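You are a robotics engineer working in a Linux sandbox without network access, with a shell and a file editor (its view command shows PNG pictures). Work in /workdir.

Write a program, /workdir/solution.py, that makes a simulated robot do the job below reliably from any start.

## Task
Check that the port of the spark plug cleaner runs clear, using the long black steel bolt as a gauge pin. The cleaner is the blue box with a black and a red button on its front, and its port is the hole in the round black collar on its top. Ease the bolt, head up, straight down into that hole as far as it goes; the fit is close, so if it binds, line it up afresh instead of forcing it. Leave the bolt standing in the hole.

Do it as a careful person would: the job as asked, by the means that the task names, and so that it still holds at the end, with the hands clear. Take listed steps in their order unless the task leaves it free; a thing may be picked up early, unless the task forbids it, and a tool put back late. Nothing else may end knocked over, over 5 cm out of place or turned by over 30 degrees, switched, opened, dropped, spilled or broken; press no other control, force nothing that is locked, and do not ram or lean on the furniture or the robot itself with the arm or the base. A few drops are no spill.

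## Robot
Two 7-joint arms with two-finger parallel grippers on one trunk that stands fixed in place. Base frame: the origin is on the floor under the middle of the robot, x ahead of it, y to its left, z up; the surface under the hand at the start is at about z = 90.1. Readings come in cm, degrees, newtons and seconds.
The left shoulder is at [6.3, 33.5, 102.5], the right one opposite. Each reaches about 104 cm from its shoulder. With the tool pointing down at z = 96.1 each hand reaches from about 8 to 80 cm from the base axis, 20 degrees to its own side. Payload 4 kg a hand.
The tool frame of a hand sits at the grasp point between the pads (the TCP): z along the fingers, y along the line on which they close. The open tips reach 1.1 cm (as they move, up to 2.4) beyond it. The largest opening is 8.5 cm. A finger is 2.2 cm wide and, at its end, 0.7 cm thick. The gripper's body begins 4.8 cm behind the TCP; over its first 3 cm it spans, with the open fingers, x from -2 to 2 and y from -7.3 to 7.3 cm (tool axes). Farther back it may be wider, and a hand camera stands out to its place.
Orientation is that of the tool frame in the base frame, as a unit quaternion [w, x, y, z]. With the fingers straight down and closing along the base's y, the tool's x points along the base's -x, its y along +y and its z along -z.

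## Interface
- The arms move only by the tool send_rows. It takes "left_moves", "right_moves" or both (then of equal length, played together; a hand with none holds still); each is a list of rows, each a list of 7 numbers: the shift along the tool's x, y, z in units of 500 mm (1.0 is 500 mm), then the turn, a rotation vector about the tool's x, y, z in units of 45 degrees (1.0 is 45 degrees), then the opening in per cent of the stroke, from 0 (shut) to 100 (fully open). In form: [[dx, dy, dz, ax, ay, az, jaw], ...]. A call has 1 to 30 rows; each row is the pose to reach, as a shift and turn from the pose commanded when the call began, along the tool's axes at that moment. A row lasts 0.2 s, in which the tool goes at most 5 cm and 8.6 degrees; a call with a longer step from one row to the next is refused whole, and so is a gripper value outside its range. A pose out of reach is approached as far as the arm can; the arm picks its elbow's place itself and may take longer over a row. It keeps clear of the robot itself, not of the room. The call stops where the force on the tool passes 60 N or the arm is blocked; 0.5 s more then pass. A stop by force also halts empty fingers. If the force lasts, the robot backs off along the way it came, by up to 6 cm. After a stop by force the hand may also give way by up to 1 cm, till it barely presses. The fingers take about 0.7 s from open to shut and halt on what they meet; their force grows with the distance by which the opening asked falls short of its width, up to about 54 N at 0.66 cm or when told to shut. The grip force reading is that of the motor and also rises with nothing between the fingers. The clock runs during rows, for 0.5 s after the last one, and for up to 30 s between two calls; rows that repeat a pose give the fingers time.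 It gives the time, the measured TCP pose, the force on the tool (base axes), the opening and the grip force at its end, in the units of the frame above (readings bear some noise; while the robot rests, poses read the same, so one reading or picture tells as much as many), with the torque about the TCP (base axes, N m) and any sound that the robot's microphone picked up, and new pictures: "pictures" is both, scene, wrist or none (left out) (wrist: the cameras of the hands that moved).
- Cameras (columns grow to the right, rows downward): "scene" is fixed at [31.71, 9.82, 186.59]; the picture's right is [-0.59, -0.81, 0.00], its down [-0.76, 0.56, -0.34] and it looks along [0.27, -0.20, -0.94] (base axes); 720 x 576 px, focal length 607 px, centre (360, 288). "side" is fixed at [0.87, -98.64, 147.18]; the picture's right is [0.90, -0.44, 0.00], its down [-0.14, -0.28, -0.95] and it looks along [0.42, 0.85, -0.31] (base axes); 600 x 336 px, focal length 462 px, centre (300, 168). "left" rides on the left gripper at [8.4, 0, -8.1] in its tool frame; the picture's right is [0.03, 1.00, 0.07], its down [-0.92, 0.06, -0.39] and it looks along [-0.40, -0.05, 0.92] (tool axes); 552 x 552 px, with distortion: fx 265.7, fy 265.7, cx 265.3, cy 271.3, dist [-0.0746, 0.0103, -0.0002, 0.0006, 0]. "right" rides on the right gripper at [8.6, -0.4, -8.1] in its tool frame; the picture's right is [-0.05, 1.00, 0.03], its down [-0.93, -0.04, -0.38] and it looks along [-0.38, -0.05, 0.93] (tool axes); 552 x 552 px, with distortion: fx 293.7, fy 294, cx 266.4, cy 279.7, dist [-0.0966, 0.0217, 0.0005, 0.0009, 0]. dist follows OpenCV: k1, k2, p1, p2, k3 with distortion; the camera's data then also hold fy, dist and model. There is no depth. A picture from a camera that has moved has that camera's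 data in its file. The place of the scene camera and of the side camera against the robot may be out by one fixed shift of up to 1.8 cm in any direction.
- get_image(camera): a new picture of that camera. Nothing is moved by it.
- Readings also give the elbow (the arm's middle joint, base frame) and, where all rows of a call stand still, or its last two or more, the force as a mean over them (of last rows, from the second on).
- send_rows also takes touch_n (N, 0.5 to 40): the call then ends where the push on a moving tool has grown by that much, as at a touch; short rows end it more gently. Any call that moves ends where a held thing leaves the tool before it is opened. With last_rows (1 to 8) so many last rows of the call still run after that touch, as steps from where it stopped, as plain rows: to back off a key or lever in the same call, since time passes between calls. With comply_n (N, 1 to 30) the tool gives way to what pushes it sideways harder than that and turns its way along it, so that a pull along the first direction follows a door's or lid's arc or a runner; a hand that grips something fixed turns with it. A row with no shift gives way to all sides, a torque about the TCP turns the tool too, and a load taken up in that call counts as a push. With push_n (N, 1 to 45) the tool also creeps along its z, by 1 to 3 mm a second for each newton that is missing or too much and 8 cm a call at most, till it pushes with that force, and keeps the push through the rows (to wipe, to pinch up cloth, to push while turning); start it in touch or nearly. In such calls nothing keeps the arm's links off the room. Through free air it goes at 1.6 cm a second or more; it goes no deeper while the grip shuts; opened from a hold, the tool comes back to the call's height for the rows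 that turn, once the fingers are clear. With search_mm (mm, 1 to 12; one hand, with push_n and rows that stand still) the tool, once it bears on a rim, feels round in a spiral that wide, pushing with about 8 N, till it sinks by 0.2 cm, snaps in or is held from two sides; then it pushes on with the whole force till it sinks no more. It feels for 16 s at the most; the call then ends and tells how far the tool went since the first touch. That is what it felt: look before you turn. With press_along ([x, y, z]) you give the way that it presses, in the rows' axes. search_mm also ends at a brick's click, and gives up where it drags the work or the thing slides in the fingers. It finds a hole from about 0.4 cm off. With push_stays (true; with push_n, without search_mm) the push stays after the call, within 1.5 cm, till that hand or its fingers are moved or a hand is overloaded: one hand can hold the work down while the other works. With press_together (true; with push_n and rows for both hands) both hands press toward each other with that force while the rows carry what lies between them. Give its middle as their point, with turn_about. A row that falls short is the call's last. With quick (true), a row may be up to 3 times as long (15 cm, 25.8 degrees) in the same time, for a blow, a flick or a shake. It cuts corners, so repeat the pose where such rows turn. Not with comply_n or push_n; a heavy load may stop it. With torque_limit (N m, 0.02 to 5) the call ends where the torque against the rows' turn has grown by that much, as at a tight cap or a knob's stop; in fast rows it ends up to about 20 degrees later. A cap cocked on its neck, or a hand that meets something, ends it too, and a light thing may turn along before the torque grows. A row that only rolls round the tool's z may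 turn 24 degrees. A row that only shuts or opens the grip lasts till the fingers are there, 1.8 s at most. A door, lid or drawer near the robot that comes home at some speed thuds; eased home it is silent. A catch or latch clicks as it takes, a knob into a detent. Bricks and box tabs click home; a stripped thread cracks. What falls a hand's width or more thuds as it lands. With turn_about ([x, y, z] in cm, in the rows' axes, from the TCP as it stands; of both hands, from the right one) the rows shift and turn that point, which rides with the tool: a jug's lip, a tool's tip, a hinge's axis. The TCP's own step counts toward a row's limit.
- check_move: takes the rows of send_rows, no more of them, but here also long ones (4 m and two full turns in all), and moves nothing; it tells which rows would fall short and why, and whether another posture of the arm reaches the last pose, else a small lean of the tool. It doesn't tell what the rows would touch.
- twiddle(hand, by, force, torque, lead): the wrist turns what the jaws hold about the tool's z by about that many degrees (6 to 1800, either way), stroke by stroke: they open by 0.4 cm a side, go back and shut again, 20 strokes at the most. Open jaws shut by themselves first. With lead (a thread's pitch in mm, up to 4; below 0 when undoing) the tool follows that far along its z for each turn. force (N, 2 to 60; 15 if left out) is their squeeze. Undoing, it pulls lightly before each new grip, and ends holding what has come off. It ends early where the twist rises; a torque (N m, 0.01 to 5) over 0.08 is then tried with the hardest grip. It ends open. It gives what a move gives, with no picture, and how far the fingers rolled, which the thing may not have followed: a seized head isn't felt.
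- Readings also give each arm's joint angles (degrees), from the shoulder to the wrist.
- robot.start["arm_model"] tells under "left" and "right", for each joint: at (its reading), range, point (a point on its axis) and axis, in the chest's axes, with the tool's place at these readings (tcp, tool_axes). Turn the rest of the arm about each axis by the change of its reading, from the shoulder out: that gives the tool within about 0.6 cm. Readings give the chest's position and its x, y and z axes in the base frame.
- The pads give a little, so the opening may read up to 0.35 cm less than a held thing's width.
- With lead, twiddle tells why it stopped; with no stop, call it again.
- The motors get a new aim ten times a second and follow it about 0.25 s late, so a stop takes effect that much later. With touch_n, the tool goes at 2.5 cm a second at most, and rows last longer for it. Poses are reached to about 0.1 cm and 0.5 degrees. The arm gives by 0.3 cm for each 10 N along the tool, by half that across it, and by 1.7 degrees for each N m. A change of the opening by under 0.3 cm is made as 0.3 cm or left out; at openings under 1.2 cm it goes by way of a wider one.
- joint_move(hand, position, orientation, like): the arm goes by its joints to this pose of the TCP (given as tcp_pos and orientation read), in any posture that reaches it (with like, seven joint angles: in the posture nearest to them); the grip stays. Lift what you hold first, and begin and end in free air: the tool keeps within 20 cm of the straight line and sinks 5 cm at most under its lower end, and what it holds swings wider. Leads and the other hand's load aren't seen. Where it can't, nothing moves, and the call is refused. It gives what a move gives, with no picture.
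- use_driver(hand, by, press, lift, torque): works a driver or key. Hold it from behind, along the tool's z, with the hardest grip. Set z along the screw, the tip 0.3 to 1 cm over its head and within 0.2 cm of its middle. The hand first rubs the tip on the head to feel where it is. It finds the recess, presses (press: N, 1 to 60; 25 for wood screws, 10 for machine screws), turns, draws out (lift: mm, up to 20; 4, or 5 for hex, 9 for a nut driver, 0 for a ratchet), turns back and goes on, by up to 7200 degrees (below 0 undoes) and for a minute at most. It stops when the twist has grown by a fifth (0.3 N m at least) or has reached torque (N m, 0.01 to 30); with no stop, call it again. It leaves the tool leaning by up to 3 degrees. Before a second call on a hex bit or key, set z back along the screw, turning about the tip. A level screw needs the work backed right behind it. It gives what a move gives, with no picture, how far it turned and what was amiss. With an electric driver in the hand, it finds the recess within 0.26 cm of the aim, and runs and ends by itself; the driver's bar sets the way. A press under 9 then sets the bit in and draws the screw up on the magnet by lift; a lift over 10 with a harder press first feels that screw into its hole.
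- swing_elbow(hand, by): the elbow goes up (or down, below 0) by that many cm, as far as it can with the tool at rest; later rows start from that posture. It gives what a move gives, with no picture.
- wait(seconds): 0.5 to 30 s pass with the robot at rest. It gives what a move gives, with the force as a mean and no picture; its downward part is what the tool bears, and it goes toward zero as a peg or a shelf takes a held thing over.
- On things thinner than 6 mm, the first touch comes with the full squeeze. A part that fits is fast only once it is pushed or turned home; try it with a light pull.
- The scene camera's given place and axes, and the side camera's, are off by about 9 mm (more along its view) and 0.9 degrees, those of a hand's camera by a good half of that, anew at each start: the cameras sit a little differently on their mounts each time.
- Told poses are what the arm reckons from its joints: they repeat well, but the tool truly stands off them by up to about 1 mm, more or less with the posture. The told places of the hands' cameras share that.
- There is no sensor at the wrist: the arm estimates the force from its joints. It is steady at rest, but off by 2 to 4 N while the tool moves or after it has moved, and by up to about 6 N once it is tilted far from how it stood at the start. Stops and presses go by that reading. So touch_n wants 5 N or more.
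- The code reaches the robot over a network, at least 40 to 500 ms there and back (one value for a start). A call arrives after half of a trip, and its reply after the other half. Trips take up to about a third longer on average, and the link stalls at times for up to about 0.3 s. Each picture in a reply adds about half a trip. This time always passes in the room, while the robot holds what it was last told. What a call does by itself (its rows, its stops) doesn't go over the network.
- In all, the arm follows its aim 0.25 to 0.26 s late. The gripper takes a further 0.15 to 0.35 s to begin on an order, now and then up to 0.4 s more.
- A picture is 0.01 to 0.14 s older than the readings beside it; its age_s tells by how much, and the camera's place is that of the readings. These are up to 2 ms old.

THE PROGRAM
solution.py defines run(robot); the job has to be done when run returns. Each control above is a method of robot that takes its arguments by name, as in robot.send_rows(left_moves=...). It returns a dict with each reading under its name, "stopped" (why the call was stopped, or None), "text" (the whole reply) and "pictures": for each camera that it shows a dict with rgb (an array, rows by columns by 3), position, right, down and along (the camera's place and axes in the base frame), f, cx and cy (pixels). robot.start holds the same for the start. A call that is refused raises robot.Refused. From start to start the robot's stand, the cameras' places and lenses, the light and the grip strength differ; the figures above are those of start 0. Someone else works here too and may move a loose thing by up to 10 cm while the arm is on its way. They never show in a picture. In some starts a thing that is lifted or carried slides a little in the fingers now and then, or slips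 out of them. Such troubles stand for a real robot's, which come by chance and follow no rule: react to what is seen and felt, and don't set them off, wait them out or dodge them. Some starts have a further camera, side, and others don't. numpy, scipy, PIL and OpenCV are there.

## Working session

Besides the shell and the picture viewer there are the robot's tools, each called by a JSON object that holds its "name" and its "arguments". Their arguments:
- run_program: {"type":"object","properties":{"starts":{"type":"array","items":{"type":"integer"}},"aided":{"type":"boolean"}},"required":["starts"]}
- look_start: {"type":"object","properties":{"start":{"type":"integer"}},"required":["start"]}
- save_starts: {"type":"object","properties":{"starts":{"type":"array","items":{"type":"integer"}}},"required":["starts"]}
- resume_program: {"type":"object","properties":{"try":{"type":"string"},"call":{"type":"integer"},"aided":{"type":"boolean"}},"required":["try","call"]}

Start 0 reads:
t: 0.0
left_tcp_pos: [35.28, 13.04, 118.15]
left_orientation: [0.0, 0.0, 1.0, 0.0]
left_ft_force: [0.0, 0.0, 0.0]
left_wrist_torque: [0.0, 0.0, 0.0]
left_grip_width: 8.51
left_gripper_force: 0.0
left_joint angles: [30.6, 6.1, -4.0, 75.2, 0.4, 98.7, 145.4]
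left_elbow: [10.11, 31.2, 144.31]
right_tcp_pos: [33.15, -17.75, 120.49]
right_orientation: [0.0, 0.0, 1.0, 0.0]
right_ft_force: [0.0, 0.0, 0.0]
right_wrist_torque: [0.0, 0.0, 0.0]
right_grip_width: 8.51
right_gripper_force: 0.1
right_joint angles: [32.9, 0.6, 3.9, 76.8, 0.0, 102.7, 151.0]
right_elbow: [6.71, -33.21, 144.58]
chest position: [-0.02, -0.01, 102.49]
chest axes: [[1.0, 0.0, 0.0], [0.0, 1.0, 0.0], [0.0, 0.0, 1.0]]
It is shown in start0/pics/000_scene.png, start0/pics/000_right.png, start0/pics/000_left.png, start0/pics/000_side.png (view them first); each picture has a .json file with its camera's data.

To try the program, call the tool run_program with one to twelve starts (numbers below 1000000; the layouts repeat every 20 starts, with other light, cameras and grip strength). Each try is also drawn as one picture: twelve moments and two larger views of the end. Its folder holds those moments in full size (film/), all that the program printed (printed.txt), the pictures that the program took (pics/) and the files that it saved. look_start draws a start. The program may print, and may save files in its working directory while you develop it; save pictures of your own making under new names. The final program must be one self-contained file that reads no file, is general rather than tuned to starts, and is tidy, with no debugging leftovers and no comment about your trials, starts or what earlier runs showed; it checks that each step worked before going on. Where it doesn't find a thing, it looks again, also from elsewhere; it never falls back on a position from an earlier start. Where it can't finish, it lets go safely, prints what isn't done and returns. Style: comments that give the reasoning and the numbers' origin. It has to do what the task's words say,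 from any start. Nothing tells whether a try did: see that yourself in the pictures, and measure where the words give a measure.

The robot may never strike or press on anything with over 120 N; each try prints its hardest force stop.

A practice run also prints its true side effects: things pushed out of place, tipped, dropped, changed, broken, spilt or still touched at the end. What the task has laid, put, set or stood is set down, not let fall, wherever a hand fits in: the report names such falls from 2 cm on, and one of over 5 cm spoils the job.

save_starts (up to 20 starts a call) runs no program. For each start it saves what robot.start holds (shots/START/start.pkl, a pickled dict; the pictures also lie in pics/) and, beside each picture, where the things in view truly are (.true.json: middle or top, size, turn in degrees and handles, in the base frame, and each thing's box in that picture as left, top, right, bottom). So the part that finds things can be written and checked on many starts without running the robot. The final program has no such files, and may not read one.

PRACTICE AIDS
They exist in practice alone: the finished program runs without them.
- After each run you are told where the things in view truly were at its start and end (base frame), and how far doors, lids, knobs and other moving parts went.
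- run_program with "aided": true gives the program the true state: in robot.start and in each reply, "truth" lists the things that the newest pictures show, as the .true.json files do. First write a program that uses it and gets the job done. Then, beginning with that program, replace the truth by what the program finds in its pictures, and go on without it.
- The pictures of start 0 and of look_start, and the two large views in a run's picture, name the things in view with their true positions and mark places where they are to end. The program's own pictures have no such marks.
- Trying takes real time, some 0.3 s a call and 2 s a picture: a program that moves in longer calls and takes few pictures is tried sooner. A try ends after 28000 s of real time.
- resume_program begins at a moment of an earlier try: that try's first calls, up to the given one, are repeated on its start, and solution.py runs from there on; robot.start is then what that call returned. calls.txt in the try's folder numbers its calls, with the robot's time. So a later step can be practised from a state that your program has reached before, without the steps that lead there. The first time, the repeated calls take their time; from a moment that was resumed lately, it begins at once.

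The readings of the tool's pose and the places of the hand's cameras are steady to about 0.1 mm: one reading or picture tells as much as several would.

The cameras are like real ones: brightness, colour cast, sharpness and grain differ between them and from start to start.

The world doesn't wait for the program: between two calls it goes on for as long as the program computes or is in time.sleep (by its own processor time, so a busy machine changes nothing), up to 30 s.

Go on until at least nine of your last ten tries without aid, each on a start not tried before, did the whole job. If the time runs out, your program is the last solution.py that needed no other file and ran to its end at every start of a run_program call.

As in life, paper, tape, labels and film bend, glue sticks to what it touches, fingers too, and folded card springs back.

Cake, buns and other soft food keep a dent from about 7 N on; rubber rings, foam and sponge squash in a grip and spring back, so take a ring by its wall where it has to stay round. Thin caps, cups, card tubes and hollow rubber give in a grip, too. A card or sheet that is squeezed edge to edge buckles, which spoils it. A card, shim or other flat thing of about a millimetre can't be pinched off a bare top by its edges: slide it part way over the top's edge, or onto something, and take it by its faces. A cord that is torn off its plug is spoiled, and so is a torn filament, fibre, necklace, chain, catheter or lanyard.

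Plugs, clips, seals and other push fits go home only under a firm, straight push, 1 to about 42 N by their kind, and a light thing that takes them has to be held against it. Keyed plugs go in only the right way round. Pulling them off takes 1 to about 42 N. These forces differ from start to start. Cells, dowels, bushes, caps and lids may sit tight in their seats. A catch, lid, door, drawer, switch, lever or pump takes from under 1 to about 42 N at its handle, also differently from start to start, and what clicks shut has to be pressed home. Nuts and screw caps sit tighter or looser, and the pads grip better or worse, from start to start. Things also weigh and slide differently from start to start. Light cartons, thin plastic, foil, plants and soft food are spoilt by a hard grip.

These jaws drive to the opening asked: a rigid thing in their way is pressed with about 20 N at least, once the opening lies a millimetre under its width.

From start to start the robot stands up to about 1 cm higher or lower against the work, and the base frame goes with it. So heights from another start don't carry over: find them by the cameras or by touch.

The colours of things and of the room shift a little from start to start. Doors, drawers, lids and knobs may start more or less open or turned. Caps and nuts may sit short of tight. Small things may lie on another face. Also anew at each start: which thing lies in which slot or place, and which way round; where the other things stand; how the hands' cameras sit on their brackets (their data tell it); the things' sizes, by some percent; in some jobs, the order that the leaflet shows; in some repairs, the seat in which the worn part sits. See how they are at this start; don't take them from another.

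```bash
cd /workdir && ls -laR . | head -50 && cat start0/pics/*.json; nproc; free -g; python3 -c "import cv2,scipy,numpy;print(cv2.__version__,scipy.__version__,numpy.__version__)"
```

```text
.:
total 16
drwxr-xr-x  4 agent agent 4096 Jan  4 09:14 .
drwxr-xr-x 22 root  root  4096 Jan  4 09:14 ..
drwxr-xr-x  2 agent agent 4096 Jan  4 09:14 pics
drwxr-xr-x  3 agent agent 4096 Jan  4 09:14 start0

./pics:
total 8
drwxr-xr-x 2 agent agent 4096 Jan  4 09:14 .
drwxr-xr-x 4 agent agent 4096 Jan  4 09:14 ..

./start0:
total 12
drwxr-xr-x 3 agent agent 4096 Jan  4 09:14 .
drwxr-xr-x 4 agent agent 4096 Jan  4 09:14 ..
drwxr-xr-x 2 agent agent 4096 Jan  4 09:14 pics

./start0/pics:
total 1840
drwxr-xr-x 2 agent agent   4096 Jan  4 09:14 .
drwxr-xr-x 3 agent agent   4096 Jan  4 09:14 ..
-rw-r--r-- 1 agent agent    276 Jan  1  1970 000_left.json
-rw-r--r-- 1 agent agent 456545 Jan  1  1970 000_left.png
-rw-r--r-- 1 agent agent    275 Jan  1  1970 000_right.json
-rw-r--r-- 1 agent agent 391265 Jan  1  1970 000_right.png
-rw-r--r-- 1 agent agent    193 Jan  1  1970 000_scene.json
-rw-r--r-- 1 agent agent 644798 Jan  1  1970 000_scene.png
-rw-r--r-- 1 agent agent    196 Jan  1  1970 000_side.json
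-rw-r--r-- 1 agent agent 357991 Jan  1  1970 000_side.png
{"position": [26.85, 13.04, 126.23], "right": [-0.0306, 0.9968, -0.0729], "down": [0.9174, 0.057, 0.3938], "along": [0.3968, -0.0549, -0.9163], "f": 265.7, "cx": 265.3, "cy": 271.3, "fy": 265.7, "dist": [-0.0746, 0.0103, -0.0002, 0.0006, 0], "model": "radial", "age_s": 0.023}{"position": [24.65, -18.22, 128.54], "right": [0.0545, 0.998, -0.031], "down": [0.9253, -0.0388, 0.3772], "along": [0.3752, -0.0492, -0.9256], "f": 293.7, "cx": 266.4, "cy": 279.7, "fy": 294.0, "dist": [-0.0966, 0.0217, 0.0005, 0.0009, 0], "model": "radial", "age_s": 0.047}{"position": [31.71, 9.82, 186.59], "right": [-0.5905, -0.807, 0.0], "down": [-0.7602, 0.5562, -0.3357], "along": [0.2709, -0.1982, -0.942], "f": 607.0, "cx": 360.0, "cy": 288.0, "age_s": 0.04}{"position": [0.87, -98.64, 147.18], "right": [0.8987, -0.4386, 0.0], "down": [-0.1358, -0.2782, -0.9509], "along": [0.4171, 0.8545, -0.3096], "f": 461.6, "cx": 300.0, "cy": 168.0, "age_s": 0.031}2
               total        used        free      shared  buff/cache   available
Mem:               3           0           3           0           0           3
Swap:              0           0           0
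4.12.0 1.16.1 2.3.5
```

View /workdir/start0/pics/000_scene.png

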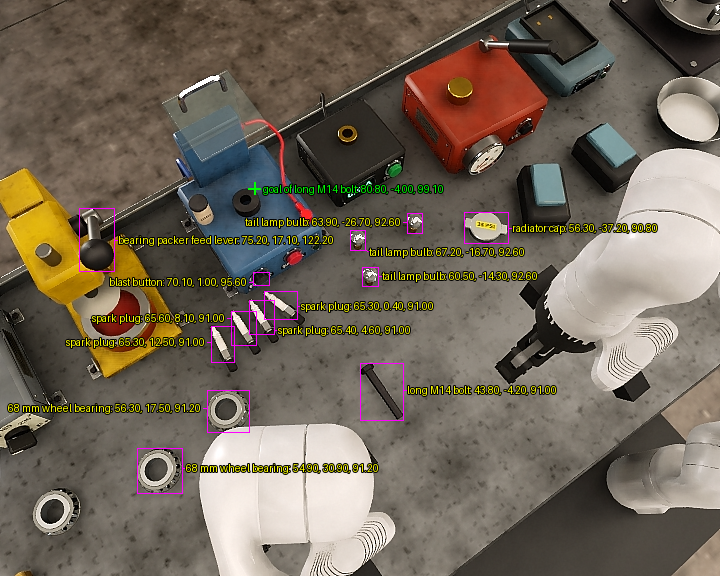

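View /workdir/start0/pics/000_right.png

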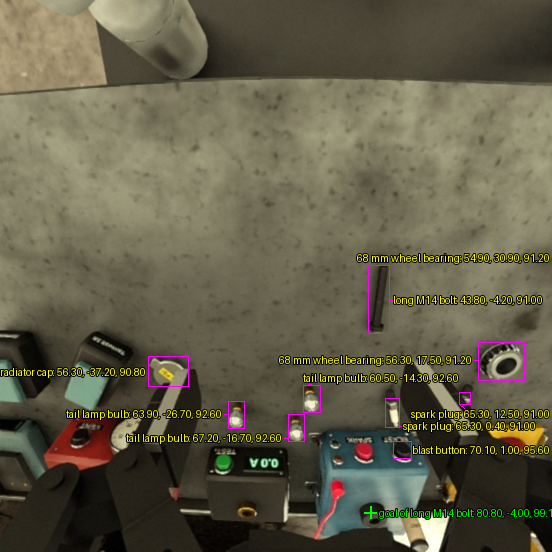

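View /workdir/start0/pics/000_left.png

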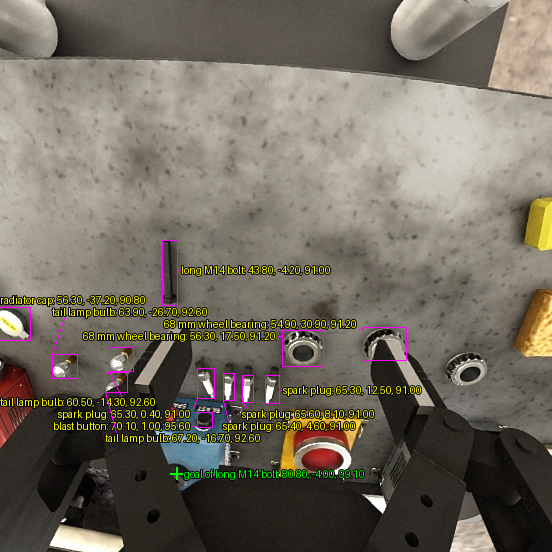

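View /workdir/start0/pics/000_side.png

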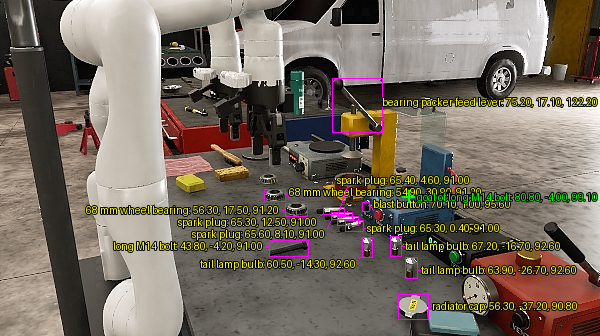

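{"name": "save_starts", "arguments": {"starts": [0,1,2,3,4,5,6,7,8,9,10,11,12,13,14,15,16,17,18,19]}}

```text
shots/0: start.pkl, pics/000_scene.true.json, pics/000_right.true.json, pics/000_left.true.json, pics/000_side.true.json
shots/1: start.pkl, pics/000_scene.true.json, pics/000_right.true.json, pics/000_left.true.json, pics/000_side.true.json
shots/2: start.pkl, pics/000_scene.true.json, pics/000_right.true.json, pics/000_left.true.json, pics/000_side.true.json
shots/3: start.pkl, pics/000_scene.true.json, pics/000_right.true.json, pics/000_left.true.json, pics/000_side.true.json
shots/4: start.pkl, pics/000_scene.true.json, pics/000_right.true.json, pics/000_left.true.json, pics/000_side.true.json
shots/5: start.pkl, pics/000_scene.true.json, pics/000_right.true.json, pics/000_left.true.json, pics/000_side.true.json
shots/6: start.pkl, pics/000_scene.true.json, pics/000_right.true.json, pics/000_left.true.json, pics/000_side.true.json
shots/7: start.pkl, pics/000_scene.true.json, pics/000_right.true.json, pics/000_left.true.json, pics/000_side.true.json
shots/8: start.pkl, pics/000_scene.true.json, pics/000_right.true.json, pics/000_left.true.json, pics/000_side.true.json
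shots/9: start.pkl, pics/000_scene.true.json, pics/000_right.true.json, pics/000_left.true.json, pics/000_side.true.json
shots/10: start.pkl, pics/000_scene.true.json, pics/000_right.true.json, pics/000_left.true.json, pics/000_side.true.json
shots/11: start.pkl, pics/000_scene.true.json, pics/000_right.true.json, pics/000_left.true.json, pics/000_side.true.json
shots/12: start.pkl, pics/000_scene.true.json, pics/000_right.true.json, pics/000_left.true.json, pics/000_side.true.json
shots/13: start.pkl, pics/000_scene.true.json, pics/000_right.true.json, pics/000_left.true.json, pics/000_side.true.json
shots/14: start.pkl, pics/000_scene.true.json, pics/000_right.true.json, pics/000_left.true.json, pics/000_side.true.json
shots/15: start.pkl, pics/000_scene.true.json, pics/000_right.true.json, pics/000_left.true.json, pics/000_side.true.json
shots/16: start.pkl, pics/000_scene.true.json, pics/000_right.true.json, pics/000_left.true.json, pics/000_side.true.json
shots/17: start.pkl, pics/000_scene.true.json, pics/000_right.true.json, pics/000_left.true.json, pics/000_side.true.json
shots/18: start.pkl, pics/000_scene.true.json, pics/000_right.true.json, pics/000_left.true.json, pics/000_side.true.json
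shots/19: start.pkl, pics/000_scene.true.json, pics/000_right.true.json, pics/000_left.true.json, pics/000_side.true.json
```

```bash
cd /workdir && ls -R shots/0; cat shots/0/pics/000_scene.true.json; echo; python3 -c "
import pickle
d=pickle.load(open('shots/0/start.pkl','rb'))
for k,v in d.items():
    if k=='pictures':
        for c,p in v.items(): print(c,{a:(b if a!='rgb' else b.shape) for a,b in p.items()})
    else: print(k,repr(v))
"
```

```text
shots/0:
pics
start.pkl

shots/0/pics:
000_left.json
000_left.png
000_left.true.json
000_right.json
000_right.png
000_right.true.json
000_scene.json
000_scene.png
000_scene.true.json
000_side.json
000_side.png
000_side.true.json
{"time_s": 0.0, "things": [{"name": "long M14 bolt", "centre": [43.8, -4.2, 91.0], "size": [2.4, 2.1, 9.9], "yaw": -93.0, "tilt": 92, "foot_top_z": [89.8, 92.3], "box": [360, 363, 403, 420]}, {"name": "plug port", "top": [80.8, -4.0, 99.1], "size": [1.9, 1.9], "yaw": -93.0}, {"name": "68 mm wheel bearing", "centre": [56.3, 17.5, 91.2], "size": [6.8, 6.8, 2.1], "yaw": -109.0, "tilt": 0, "foot_top_z": [90.1, 92.2], "box": [207, 390, 249, 432]}, {"name": "68 mm wheel bearing", "centre": [54.9, 30.9, 91.2], "size": [6.8, 6.8, 2.1], "yaw": -116.0, "tilt": 0, "foot_top_z": [90.1, 92.2], "box": [137, 448, 182, 493]}, {"name": "tail lamp bulb", "centre": [60.5, -14.3, 92.6], "size": [2.6, 2.6, 4.9], "yaw": -48.0, "tilt": 0, "foot_top_z": [90.1, 95.0], "box": [362, 267, 378, 286]}, {"name": "spark plug", "centre": [65.3, 12.5, 91.0], "size": [2.1, 1.8, 8.5], "yaw": -97.0, "tilt": 90, "foot_top_z": [89.7, 92.4], "box": [211, 326, 234, 362]}, {"name": "bearing packer feed lever", "centre": [75.2, 17.1, 122.2], "handles": [[69.8, 17.4, 127.6]], "moves": "turns", "axis": [-0.05, -1.0, 0.0], "pivot": [83.7,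 16.7, 113.6], "now": -0.0, "shut_open": [0.0, 70.0], "box": [79, 208, 114, 271]}, {"name": "spark plug", "centre": [65.6, 8.1, 91.0], "size": [2.1, 1.8, 8.5], "yaw": -94.0, "tilt": 90, "foot_top_z": [89.7, 92.4], "box": [231, 311, 256, 345]}, {"name": "spark plug", "centre": [65.4, 4.6, 91.0], "size": [2.1, 1.8, 8.5], "yaw": -94.0, "tilt": 90, "foot_top_z": [89.7, 92.4], "box": [249, 300, 274, 334]}, {"name": "spark plug", "centre": [65.3, 0.4, 91.0], "size": [2.1, 1.8, 8.5], "yaw": -75.0, "tilt": 90, "foot_top_z": [89.7, 92.4], "box": [264, 291, 297, 319]}, {"name": "tail lamp bulb", "centre": [63.9, -26.7, 92.6], "size": [2.6, 2.6, 4.9], "yaw": -119.0, "tilt": 0, "foot_top_z": [90.1, 95.0], "box": [407, 213, 422, 233]}, {"name": "radiator cap", "centre": [56.3, -37.2, 90.8], "size": [7.8, 5.7, 1.4], "yaw": -138.0, "tilt": 0, "foot_top_z": [90.1, 91.5], "box": [464, 212, 508, 243]}, {"name": "blast button", "centre": [70.1, 1.0, 95.6], "handles": [[69.6, 1.1, 95.6]], "moves": "slides", "axis": [1.0, -0.05, 0.0], "now": -0.0, "shut_open": [0.0, 0.4], "box": [253, 272, 269, 285]}, {"name": "tail lamp bulb", "centre": [67.2, -16.7, 92.6], "size": [2.6, 2.6, 4.9], "yaw": -102.0, "tilt": 0, "foot_top_z": [90.1, 95.0], "box": [350, 230, 365, 250]}]}
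stopped None
text 't: 0.0\nleft_tcp_pos: [35.28, 13.04, 118.15]\nleft_orientation: [0.0, 0.0, 1.0, 0.0]\nleft_ft_force: [0.0, 0.0, 0.0]\nleft_wrist_torque: [0.0, 0.0, 0.0]\nleft_grip_width: 8.51\nleft_gripper_force: 0.0\nleft_joint angles: [30.6, 6.1, -4.0, 75.2, 0.4, 98.7, 145.4]\nleft_elbow: [10.11, 31.2, 144.31]\nright_tcp_pos: [33.15, -17.75, 120.49]\nright_orientation: [0.0, 0.0, 1.0, 0.0]\nright_ft_force: [0.0, 0.0, 0.0]\nright_wrist_torque: [0.0, 0.0, 0.0]\nright_grip_width: 8.51\nright_gripper_force: 0.1\nright_joint angles: [32.9, 0.6, 3.9, 76.8, 0.0, 102.7, 151.0]\nright_elbow: [6.71, -33.21, 144.58]\nchest position: [-0.02, -0.01, 102.49]\nchest axes: [[1.0, 0.0, 0.0], [0.0, 1.0, 0.0], [0.0, 0.0, 1.0]]'
t 0.0
left_tcp_pos [35.28, 13.04, 118.15]
left_orientation [0.0, 0.0, 1.0, 0.0]
left_ft_force [0.0, 0.0, 0.0]
left_wrist_torque [0.0, 0.0, 0.0]
left_grip_width 8.51
left_gripper_force 0.0
left_joint angles [30.6, 6.1, -4.0, 75.2, 0.4, 98.7, 145.4]
left_elbow [10.11, 31.2, 144.31]
right_tcp_pos [33.15, -17.75, 120.49]
right_orientation [0.0, 0.0, 1.0, 0.0]
right_ft_force [0.0, 0.0, 0.0]
right_wrist_torque [0.0, 0.0, 0.0]
right_grip_width 8.51
right_gripper_force 0.1
right_joint angles [32.9, 0.6, 3.9, 76.8, 0.0, 102.7, 151.0]
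right_elbow [6.71, -33.21, 144.58]
chest position [-0.02, -0.01, 102.49]
chest axes [[1.0, 0.0, 0.0], [0.0, 1.0, 0.0], [0.0, 0.0, 1.0]]
scene {'position': array([ 31.71,   9.82, 186.59]), 'right': array([-0.5905, -0.807 ,  0.    ]), 'down': array([-0.7602,  0.5562, -0.3357]), 'along': array([ 0.2709, -0.1982, -0.942 ]), 'f': 607.0, 'cx': 360.0, 'cy': 288.0, 'age_s': 0.04, 'rgb': (576, 720, 3)}
right {'position': array([ 24.65, -18.22, 128.54]), 'right': array([ 0.0545,  0.998 , -0.031 ]), 'down': array([ 0.9253, -0.0388,  0.3772]), 'along': array([ 0.3752, -0.0492, -0.9256]), 'f': 293.7, 'cx': 266.4, 'cy': 279.7, 'fy': 294.0, 'dist': array([-0.0966,  0.0217,  0.0005,  0.0009,  0.    ]), 'model': 'radial', 'age_s': 0.047, 'rgb': (552, 552, 3)}
left {'position': array([ 26.85,  13.04, 126.23]), 'right': array([-0.0306,  0.9968, -0.0729]), 'down': array([0.9174, 0.057 , 0.3938]), 'along': array([ 0.3968, -0.0549, -0.9163]), 'f': 265.7, 'cx': 265.3, 'cy': 271.3, 'fy': 265.7, 'dist': array([-0.0746,  0.0103, -0.0002,  0.0006,  0.    ]), 'model': 'radial', 'age_s': 0.023, 'rgb': (552, 552, 3)}
side {'position': array([  0.87, -98.64, 147.18]), 'right': array([ 0.8987, -0.4386,  0.    ]), 'down': array([-0.1358, -0.2782, -0.9509]), 'along': array([ 0.4171,  0.8545, -0.3096]), 'f': 461.6, 'cx': 300.0, 'cy': 168.0, 'age_s': 0.031, 'rgb': (336, 600, 3)}
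arm_model {'left': {'at': [30.6, 6.07, -4.04, 75.23, 0.44, 98.68, 145.44], 'range': [[-175.0, 175.0], [-126.0, 126.0], [-175.0, 175.0], [2.0, 145.0], [-175.0, 175.0], [-117.0, 117.0], [-175.0, 175.0]], 'point': [[6.0, 33.0, -12.84], [6.27, 33.46, 0.0], [8.51, 32.88, 20.92], [10.07, 31.22, 41.84], [26.67, 19.01, 45.01], [35.29, 13.06, 46.61], [35.29, 13.04, 29.87]], 'axis': [[0.0, 0.0, -1.0], [0.509, 0.8608, 0.0], [0.091, -0.0538, 0.9944], [0.5681, 0.8229, -0.0075], [0.8141, -0.5606, 0.1515], [0.5671, 0.8236, 0.0002], [0.0006, -0.0002, -1.0]], 'slides': [False, False, False, False, False, False, False], 'tcp': [35.3, 13.04, 15.66], 'tool_axes': [[-1.0, -0.0001, -0.0006], [-0.0001, 1.0, -0.0002], [0.0006, -0.0002, -1.0]]}, 'right': {'at': [32.86, 0.56, 3.87, 76.77, -0.04, 102.71, 150.99], 'range': [[-175.0, 175.0], [-126.0, 126.0], [-175.0, 175.0], [2.0, 145.0], [-175.0, 175.0], [-117.0, 117.0], [-175.0, 175.0]], 'point': [[6.0, -33.0, -12.84], [6.29, -33.45, 0.0], [6.81, -33.87, 21.04], [6.68, -33.2, 42.07], [24.15, -22.79, 46.64], [33.18, -17.76, 48.97], [33.16, -17.75, 32.22]], 'axis': [[0.0, 0.0, 1.0], [-0.5426, 0.84, 0.0], [-0.0083, -0.0053, -1.0], [-0.4847, 0.8747, -0.0007], [-0.8533, -0.473, -0.2193], [-0.4848, 0.8746, 0.0], [0.0007, 0.0003, 1.0]], 'slides': [False, False, False, False, False, False, False], 'tcp': [33.15, -17.76, 18.02], 'tool_axes': [[-1.0, 0.0001, 0.0007], [0.0001, 1.0, -0.0003], [-0.0007, -0.0003, -1.0]]}}
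```

```bash
cd /workdir && python3 -c "
import pickle,json,cv2,numpy as np
ims=[]
for s in range(20):
    d=pickle.load(open(f'shots/{s}/start.pkl','rb'))
    t=json.load(open(f'shots/{s}/pics/000_scene.true.json'))
    print(s,list(d['pictures']),d['left_tcp_pos'],d['right_tcp_pos'],d['pictures']['scene']['position'],d['pictures']['scene']['along'])
    for x in (t if isinstance(t,list) else t.get('things',t)):
        if 'bolt' in str(x): print('   ',x)
    im=d['pictures']['scene']['rgb'][:,:,::-1].copy()
    cv2.putText(im,str(s),(10,40),0,1.2,(0,255,0),2)
    ims.append(im)
for k in range(5):
    g=np.vstack([np.hstack(ims[k*4:k*4+2]),np.hstack(ims[k*4+2:k*4+4])])
    cv2.imwrite(f'pics/scenes{k}.png',g)
"
```

```text
0 ['scene', 'right', 'left', 'side'] [35.28, 13.04, 118.15] [33.15, -17.75, 120.49] [ 31.71   9.82 186.59] [ 0.2709 -0.1982 -0.942 ]
    {'name': 'long M14 bolt', 'centre': [43.8, -4.2, 91.0], 'size': [2.4, 2.1, 9.9], 'yaw': -93.0, 'tilt': 92, 'foot_top_z': [89.8, 92.3], 'box': [360, 363, 403, 420]}
1 ['scene', 'right', 'left', 'side'] [33.89, 16.19, 118.99] [34.59, -14.83, 118.96] [ 62.61   6.11 190.18] [-0.0914 -0.13   -0.9873]
    {'name': 'long M14 bolt', 'centre': [46.5, -3.2, 91.9], 'size': [2.4, 2.1, 9.9], 'yaw': -88.0, 'tilt': 92, 'foot_top_z': [90.6, 93.1], 'box': [395, 246, 467, 304]}
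2 ['scene', 'right', 'left', 'side'] [40.9, 20.95, 117.09] [35.72, -11.86, 120.87] [ 67.69  -1.29 187.44] [-0.138   0.0708 -0.9879]
    {'name': 'long M14 bolt', 'centre': [47.6, 0.4, 89.9], 'size': [2.4, 2.1, 9.9], 'yaw': -84.0, 'tilt': 92, 'foot_top_z': [88.6, 91.2], 'box': [287, 241, 332, 301]}
3 ['scene', 'right', 'left', 'side'] [33.15, 17.76, 118.94] [34.68, -14.58, 118.91] [ 61.93  13.14 189.83] [-0.0714 -0.2155 -0.9739]
    {'name': 'long M14 bolt', 'centre': [47.7, -0.9, 91.8], 'size': [2.4, 2.1, 9.9], 'yaw': -84.0, 'tilt': 92, 'foot_top_z': [90.5, 93.1], 'box': [403, 302, 474, 341]}
4 ['scene', 'right', 'left', 'side'] [35.11, 13.39, 117.55] [35.53, -12.33, 120.34] [ 71.01  45.14 215.46] [-0.0933 -0.4242 -0.9008]
    {'name': 'long M14 bolt', 'centre': [51.9, -2.8, 90.5], 'size': [2.4, 2.1, 9.9], 'yaw': -85.0, 'tilt': 92, 'foot_top_z': [89.2, 91.7], 'box': [378, 329, 436, 355]}
5 ['scene', 'right', 'left', 'side'] [34.71, 14.57, 121.84] [34.9, -14.05, 117.69] [ 69.45 -14.03 187.37] [-0.1123  0.283  -0.9525]
    {'name': 'long M14 bolt', 'centre': [52.8, -1.1, 90.6], 'size': [2.4, 2.1, 9.9], 'yaw': -87.0, 'tilt': 92, 'foot_top_z': [89.3, 91.8], 'box': [258, 353, 327, 387]}
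6 ['scene', 'right', 'left', 'side'] [35.97, 11.12, 117.86] [33.15, -17.79, 117.87] [ 71.52  37.15 216.25] [-0.1139 -0.3923 -0.9127]
    {'name': 'long M14 bolt', 'centre': [50.7, -3.2, 90.8], 'size': [2.4, 2.1, 9.9], 'yaw': -91.0, 'tilt': 92, 'foot_top_z': [89.5, 92.0], 'box': [390, 338, 450, 363]}
7 ['scene', 'right', 'left', 'side'] [34.66, 14.66, 117.09] [34.56, -14.88, 121.9] [ 44.79   7.23 188.09] [ 0.1546 -0.1193 -0.9807]
    {'name': 'long M14 bolt', 'centre': [47.3, -2.0, 90.0], 'size': [2.4, 2.1, 9.9], 'yaw': -89.0, 'tilt': 92, 'foot_top_z': [88.7, 91.2], 'box': [368, 345, 418, 403]}
8 ['scene', 'right', 'left', 'side'] [34.68, 14.61, 117.83] [36.24, -10.06, 117.82] [ 59.54  -0.59 189.54] [-0.0106  0.1343 -0.9909]
    {'name': 'long M14 bolt', 'centre': [49.6, 2.7, 90.7], 'size': [2.4, 2.1, 9.9], 'yaw': -85.0, 'tilt': 92, 'foot_top_z': [89.5, 92.0], 'box': [260, 328, 327, 344]}
9 ['scene', 'right', 'left', 'side'] [36.9, 7.29, 117.81] [40.09, -22.46, 117.85] [ 46.75  -4.02 189.26] [ 0.114  -0.0801 -0.9902]
    {'name': 'long M14 bolt', 'centre': [46.0, -10.0, 90.7], 'size': [2.4, 2.1, 9.9], 'yaw': -97.0, 'tilt': 92, 'foot_top_z': [89.4, 92.0], 'box': [382, 333, 418, 389]}
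10 ['scene', 'right', 'left', 'side'] [33.0, 18.15, 118.87] [36.06, -10.65, 118.82] [ 74.61 -16.13 185.48] [-0.2186  0.3024 -0.9278]
    {'name': 'long M14 bolt', 'centre': [49.4, -0.5, 91.8], 'size': [2.4, 2.1, 9.9], 'yaw': -85.0, 'tilt': 92, 'foot_top_z': [90.5, 93.0], 'box': [242, 327, 313, 376]}
11 ['scene', 'right', 'left', 'side'] [36.5, 9.08, 118.74] [33.18, -17.78, 118.76] [ 40.29  -2.77 189.74] [ 0.1828 -0.0458 -0.9821]
    {'name': 'long M14 bolt', 'centre': [45.1, -5.9, 91.7], 'size': [2.4, 2.1, 9.9], 'yaw': -97.0, 'tilt': 92, 'foot_top_z': [90.4, 92.9], 'box': [358, 329, 375, 382]}
12 ['scene', 'right', 'left', 'side'] [38.53, 25.06, 117.35] [36.69, -8.38, 117.38] [ 48.82  26.31 187.63] [ 0.0695 -0.2941 -0.9532]
    {'name': 'long M14 bolt', 'centre': [44.6, 3.8, 90.3], 'size': [2.4, 2.1, 9.9], 'yaw': -84.0, 'tilt': 92, 'foot_top_z': [89.0, 91.5], 'box': [378, 333, 445, 353]}
13 ['scene', 'right', 'left', 'side'] [34.44, 15.22, 117.21] [33.97, -16.18, 117.09] [ 69.06  -8.18 187.79] [-0.1332  0.0998 -0.9861]
    {'name': 'long M14 bolt', 'centre': [50.1, -2.9, 90.0], 'size': [2.4, 2.1, 9.9], 'yaw': -94.0, 'tilt': 92, 'foot_top_z': [88.7, 91.3], 'box': [280, 229, 323, 286]}
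14 ['scene', 'right', 'left', 'side'] [36.45, 9.32, 118.8] [33.21, -17.65, 118.78] [ 59.16  24.57 184.61] [-0.0101 -0.4031 -0.9151]
    {'name': 'long M14 bolt', 'centre': [48.9, -10.5, 91.7], 'size': [2.4, 2.1, 9.9], 'yaw': -94.0, 'tilt': 92, 'foot_top_z': [90.4, 92.9], 'box': [395, 311, 464, 326]}
15 ['scene', 'right', 'left', 'side'] [35.23, 13.24, 118.47] [34.98, -13.91, 122.19] [ 63.44  31.7  184.03] [-0.0374 -0.463  -0.8856]
    {'name': 'long M14 bolt', 'centre': [50.8, -3.1, 91.4], 'size': [2.4, 2.1, 9.9], 'yaw': -85.0, 'tilt': 92, 'foot_top_z': [90.1, 92.6], 'box': [389, 373, 458, 393]}
16 ['scene', 'right', 'left', 'side'] [36.09, 10.63, 117.97] [31.8, -20.1, 121.12] [ 33.78   0.51 187.75] [ 0.2576 -0.0702 -0.9637]
    {'name': 'long M14 bolt', 'centre': [44.6, -4.1, 90.9], 'size': [2.4, 2.1, 9.9], 'yaw': -96.0, 'tilt': 92, 'foot_top_z': [89.6, 92.1], 'box': [359, 339, 378, 393]}
17 ['scene', 'right', 'left', 'side'] [34.87, 14.07, 122.23] [34.69, -14.61, 118.43] [ 59.08  -0.43 190.18] [-0.0531  0.0336 -0.998 ]
    {'name': 'long M14 bolt', 'centre': [45.0, 2.6, 91.3], 'size': [2.4, 2.1, 9.9], 'yaw': -85.0, 'tilt': 92, 'foot_top_z': [90.1, 92.6], 'box': [313, 224, 359, 279]}
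18 ['scene', 'right', 'left', 'side'] [34.97, 13.88, 117.09] [34.23, -15.66, 117.07] [ 59.61  27.98 182.73] [-0.0219 -0.4078 -0.9128]
    {'name': 'long M14 bolt', 'centre': [48.2, -4.1, 90.0], 'size': [2.4, 2.1, 9.9], 'yaw': -94.0, 'tilt': 92, 'foot_top_z': [88.7, 91.2], 'box': [399, 325, 468, 341]}
19 ['scene', 'right', 'left', 'side'] [36.14, 10.48, 117.59] [31.72, -20.19, 123.65] [ 63.98 -19.12 187.97] [-0.0907  0.2209 -0.9711]
    {'name': 'long M14 bolt', 'centre': [48.2, -8.9, 90.5], 'size': [2.4, 2.1, 9.9], 'yaw': -95.0, 'tilt': 92, 'foot_top_z': [89.2, 91.7], 'box': [261, 324, 331, 367]}
```

View /workdir/pics/scenes0.png

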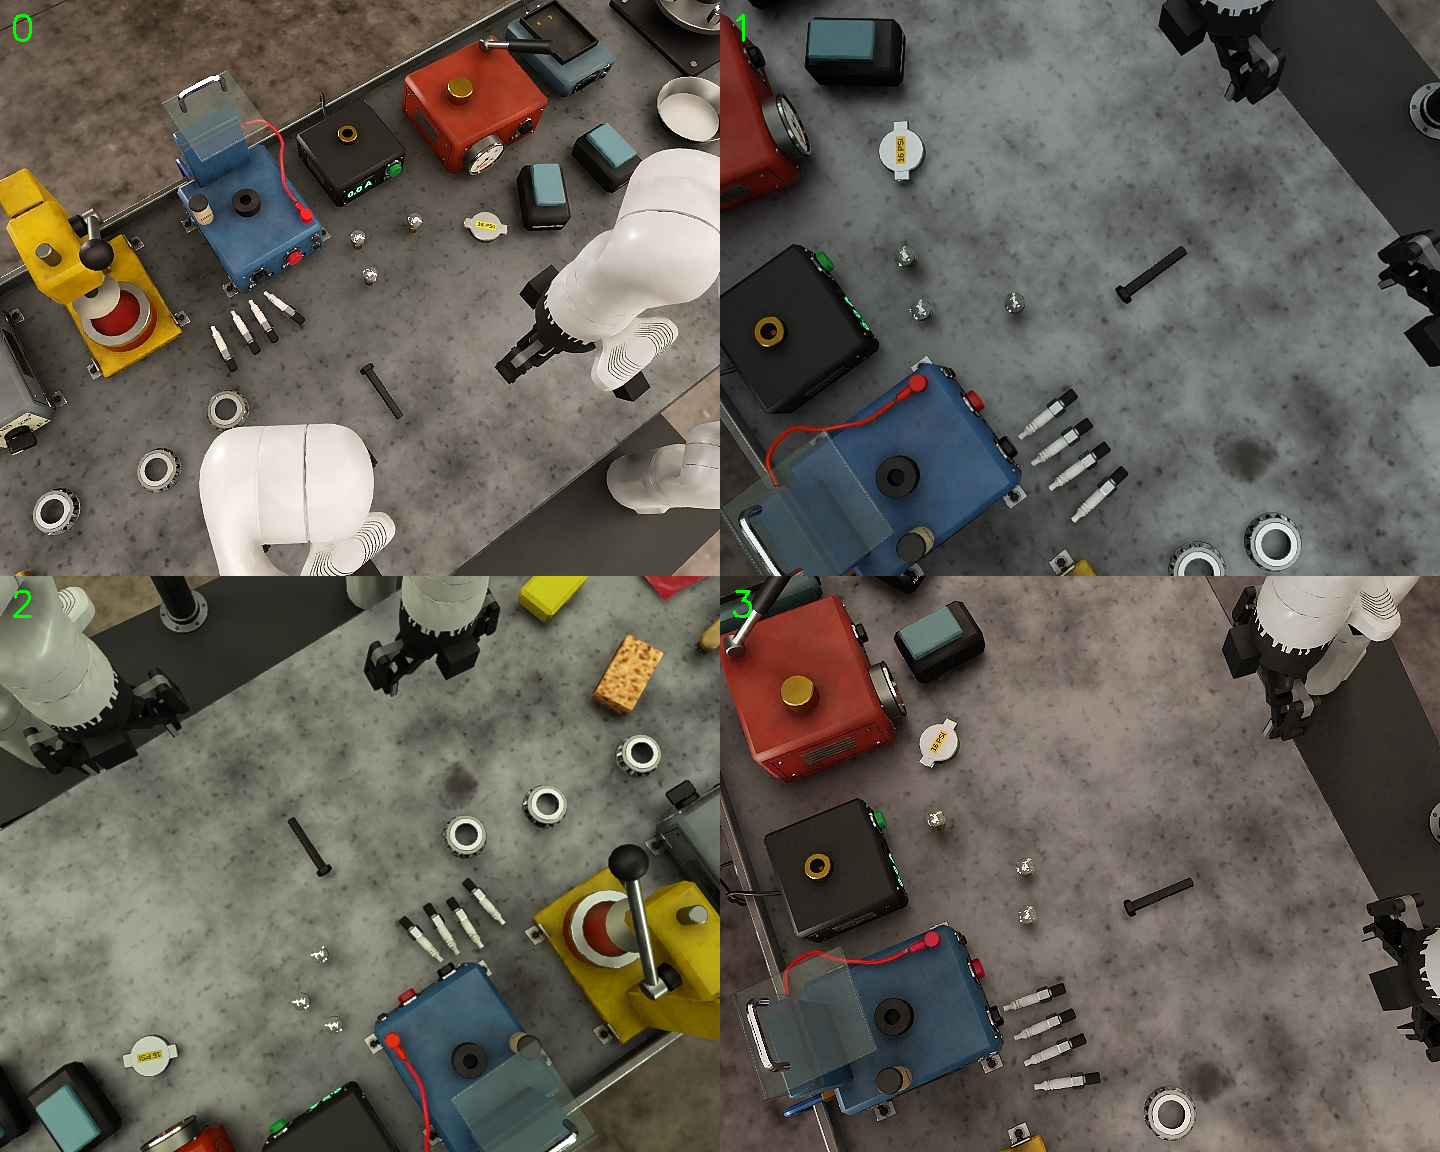

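View /workdir/pics/scenes1.png

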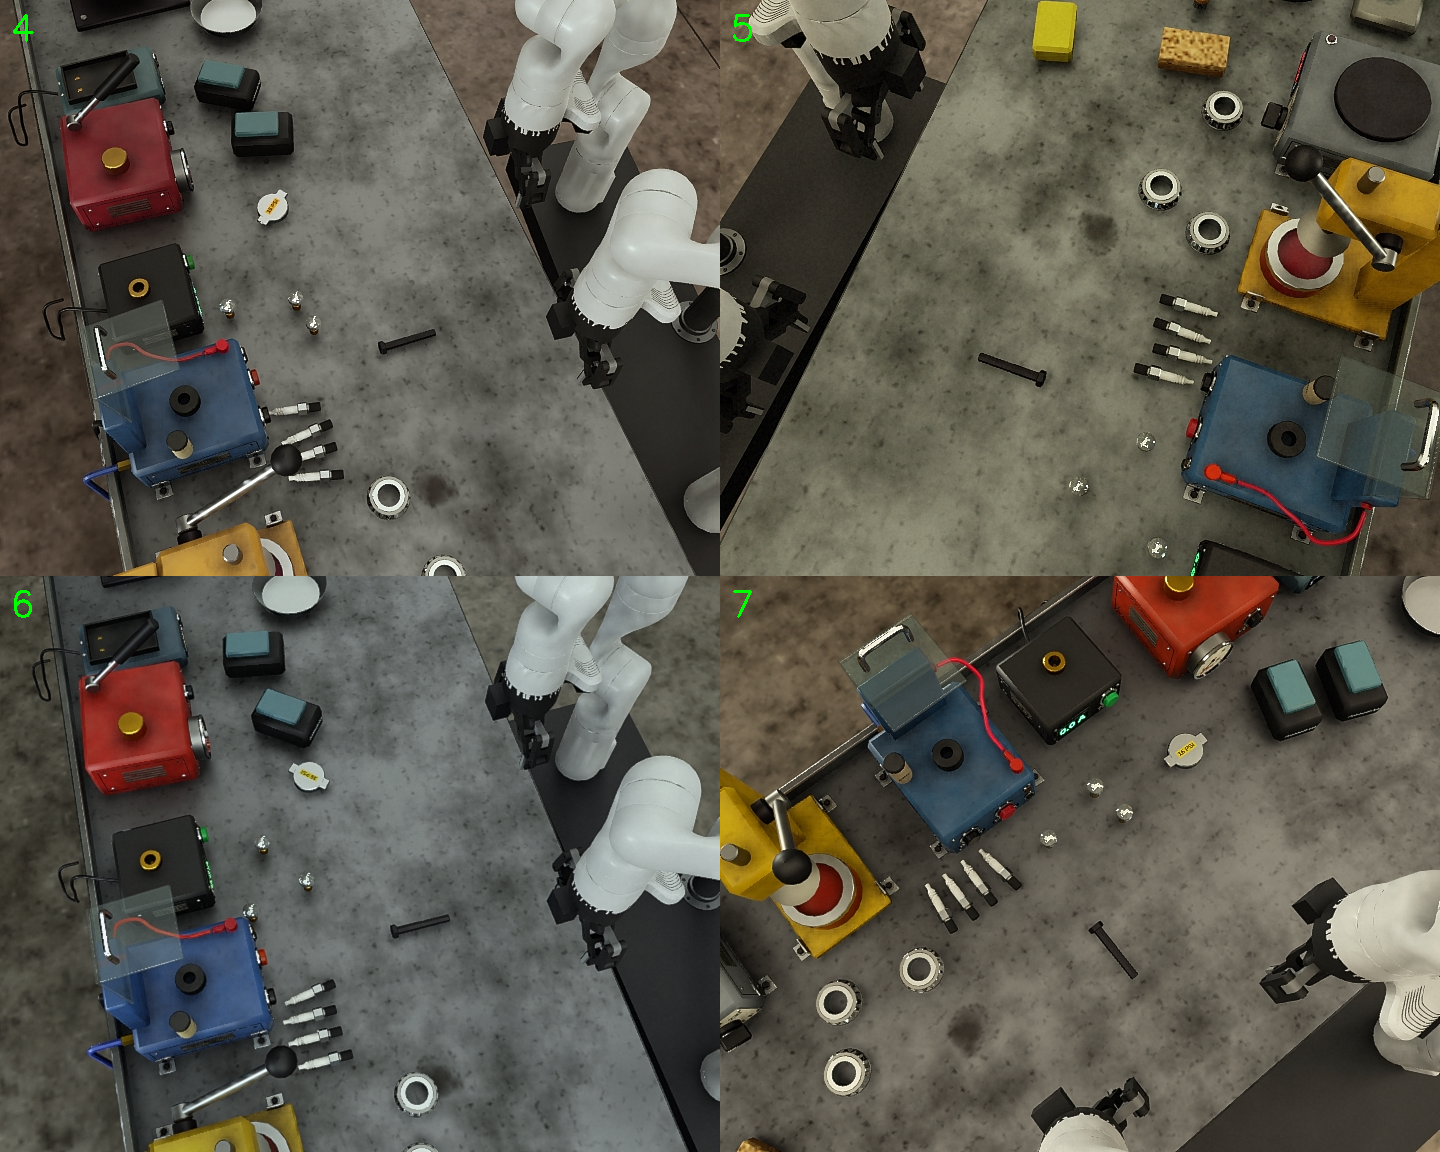

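View /workdir/pics/scenes2.png

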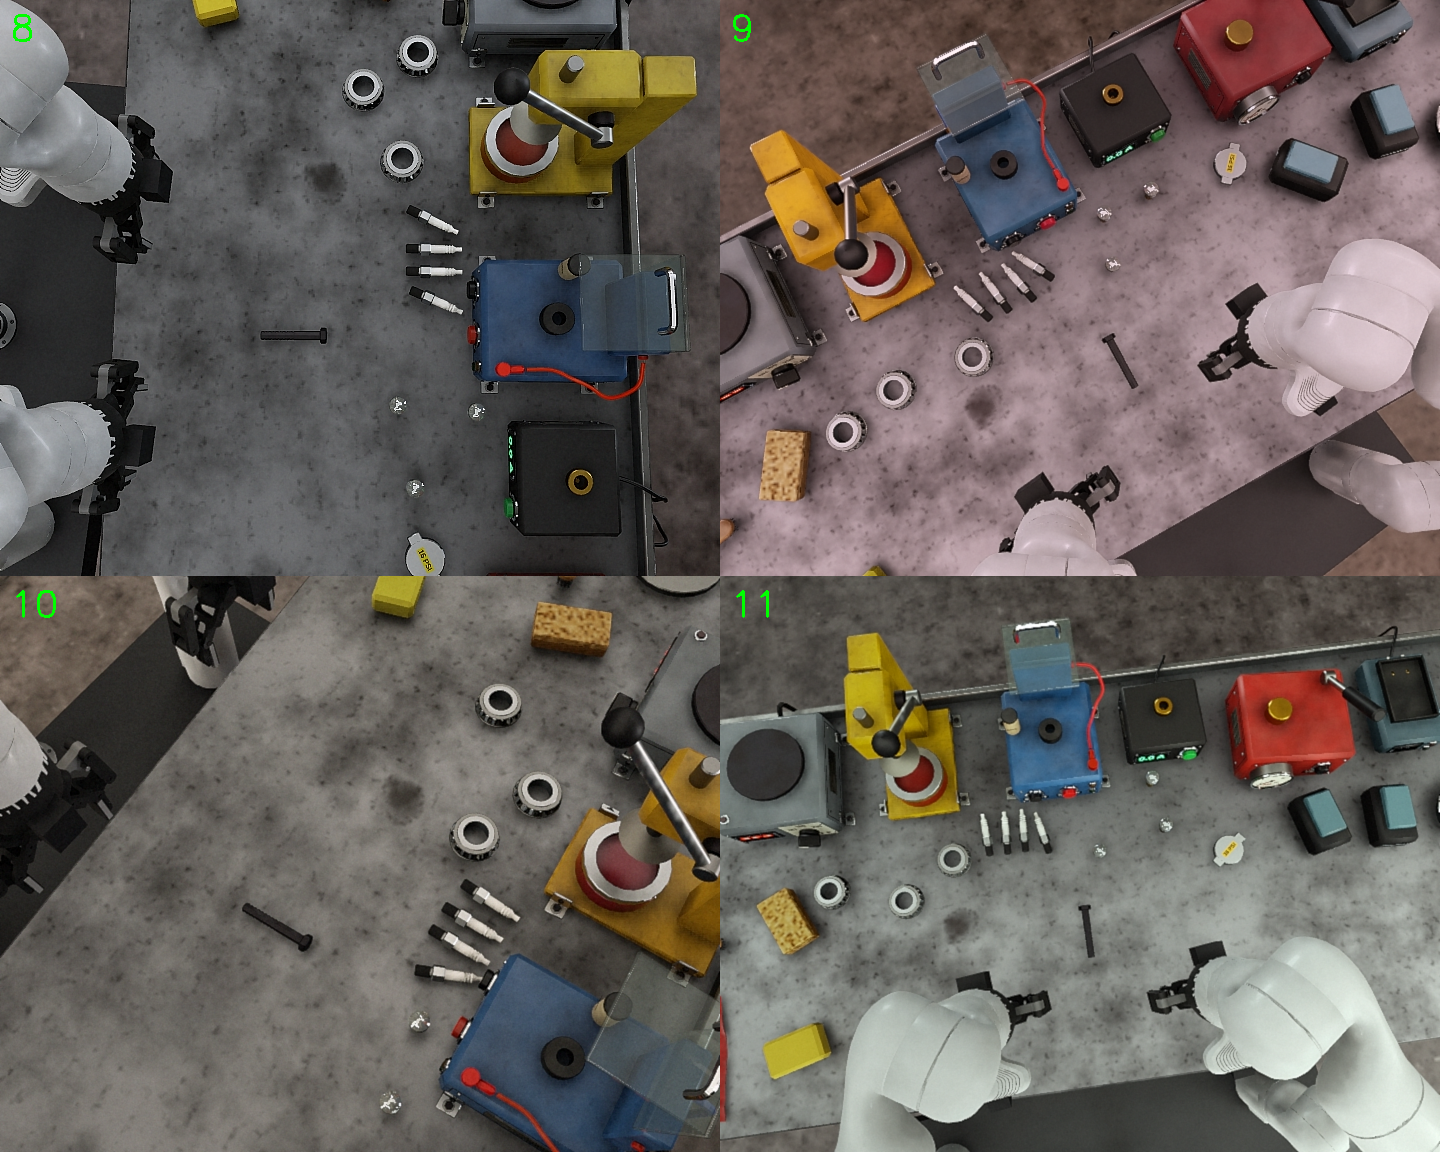

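```bash
cd /workdir && python3 -c "
import pickle,json,cv2,numpy as np
for s in range(20):
    T={}
    for c in ['scene','left','right','side']:
        t=json.load(open(f'shots/{s}/pics/000_{c}.true.json'))
        for x in t['things']:
            T[(x['name'],tuple(x.get('centre',x.get('top'))))]=x
    print(s,[ (x['name'],x.get('top',x.get('centre')),x.get('size'),x.get('yaw'),x.get('handles')) for x in T.values() if 'port' in x['name'] or 'lever' in x['name'] or 'shield' in x['name'] ])
    if s==0: print(set(k[0] for k in T))
"
```

```text
0 [('plug port', [80.8, -4.0, 99.1], [1.9, 1.9], -93.0, None), ('bearing packer feed lever', [75.2, 17.1, 122.2], None, None, [[69.8, 17.4, 127.6]])]
{'68 mm wheel bearing', 'tail lamp bulb', 'long M14 bolt', 'spark plug', 'plug port', 'bearing packer feed lever', 'radiator cap', 'blast button'}
1 [('plug port', [83.4, -0.2, 100.0], [1.9, 1.9], -88.0, None), ('bearing packer feed lever', [76.2, 20.4, 123.0], None, None, [[70.8, 20.2, 128.5]])]
2 [('plug port', [84.2, 6.1, 98.0], [1.9, 1.9], -84.0, None), ('bearing packer feed lever', [75.6, 26.1, 121.1], None, None, [[70.2, 25.5, 126.5]])]
3 [('plug port', [84.2, 5.0, 99.9], [1.9, 1.9], -84.0, None), ('bearing packer feed lever', [75.5, 25.0, 123.0], None, None, [[70.1, 24.4, 128.4]])]
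4 [('plug port', [88.5, 2.5, 98.6], [1.9, 1.9], -85.0, None)]
5 [('plug port', [89.6, 2.7, 98.7], [1.9, 1.9], -87.0, None)]
6 [('plug port', [87.7, -1.9, 98.9], [1.9, 1.9], -91.0, None)]
7 [('plug port', [84.3, 0.4, 98.1], [1.9, 1.9], -89.0, None), ('bearing packer feed lever', [77.5, 21.1, 121.2], None, None, [[72.1, 21.1, 126.6]])]
8 [('plug port', [86.3, 7.9, 98.8], [1.9, 1.9], -85.0, None)]
9 [('plug port', [82.9, -12.3, 98.8], [1.9, 1.9], -97.0, None), ('bearing packer feed lever', [78.8, 9.1, 121.9], None, None, [[73.4, 9.7, 127.3]])]
10 [('plug port', [86.1, 4.5, 99.9], [1.9, 1.9], -85.0, None)]
11 [('plug port', [82.0, -8.2, 99.8], [1.9, 1.9], -97.0, None), ('bearing packer feed lever', [77.9, 13.2, 122.8], None, None, [[72.5, 13.9, 128.3]])]
12 [('plug port', [81.2, 9.7, 98.4], [1.9, 1.9], -84.0, None), ('bearing packer feed lever', [72.4, 29.7, 121.4], None, None, [[67.0, 29.1, 126.9]])]
13 [('plug port', [87.1, -3.3, 98.1], [1.9, 1.9], -94.0, None)]
14 [('plug port', [85.9, -11.3, 99.8], [1.9, 1.9], -94.0, None), ('bearing packer feed lever', [80.9, 10.0, 122.9], None, None, [[75.5, 10.4, 128.3]])]
15 [('plug port', [87.5, 1.9, 99.5], [1.9, 1.9], -85.0, None)]
16 [('plug port', [81.6, -6.1, 99.0], [1.9, 1.9], -96.0, None), ('bearing packer feed lever', [77.3, 15.3, 122.0], None, None, [[71.9, 15.9, 127.5]])]
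17 [('plug port', [81.7, 7.8, 99.4], [1.9, 1.9], -85.0, None), ('bearing packer feed lever', [73.3, 28.0, 122.5], None, None, [[67.9, 27.5, 127.9]])]
18 [('plug port', [85.3, -4.6, 98.1], [1.9, 1.9], -94.0, None)]
19 [('plug port', [85.3, -10.1, 98.6], [1.9, 1.9], -95.0, None), ('bearing packer feed lever', [80.5, 11.2, 121.6], None, None, [[75.0, 11.7, 127.1]])]
```

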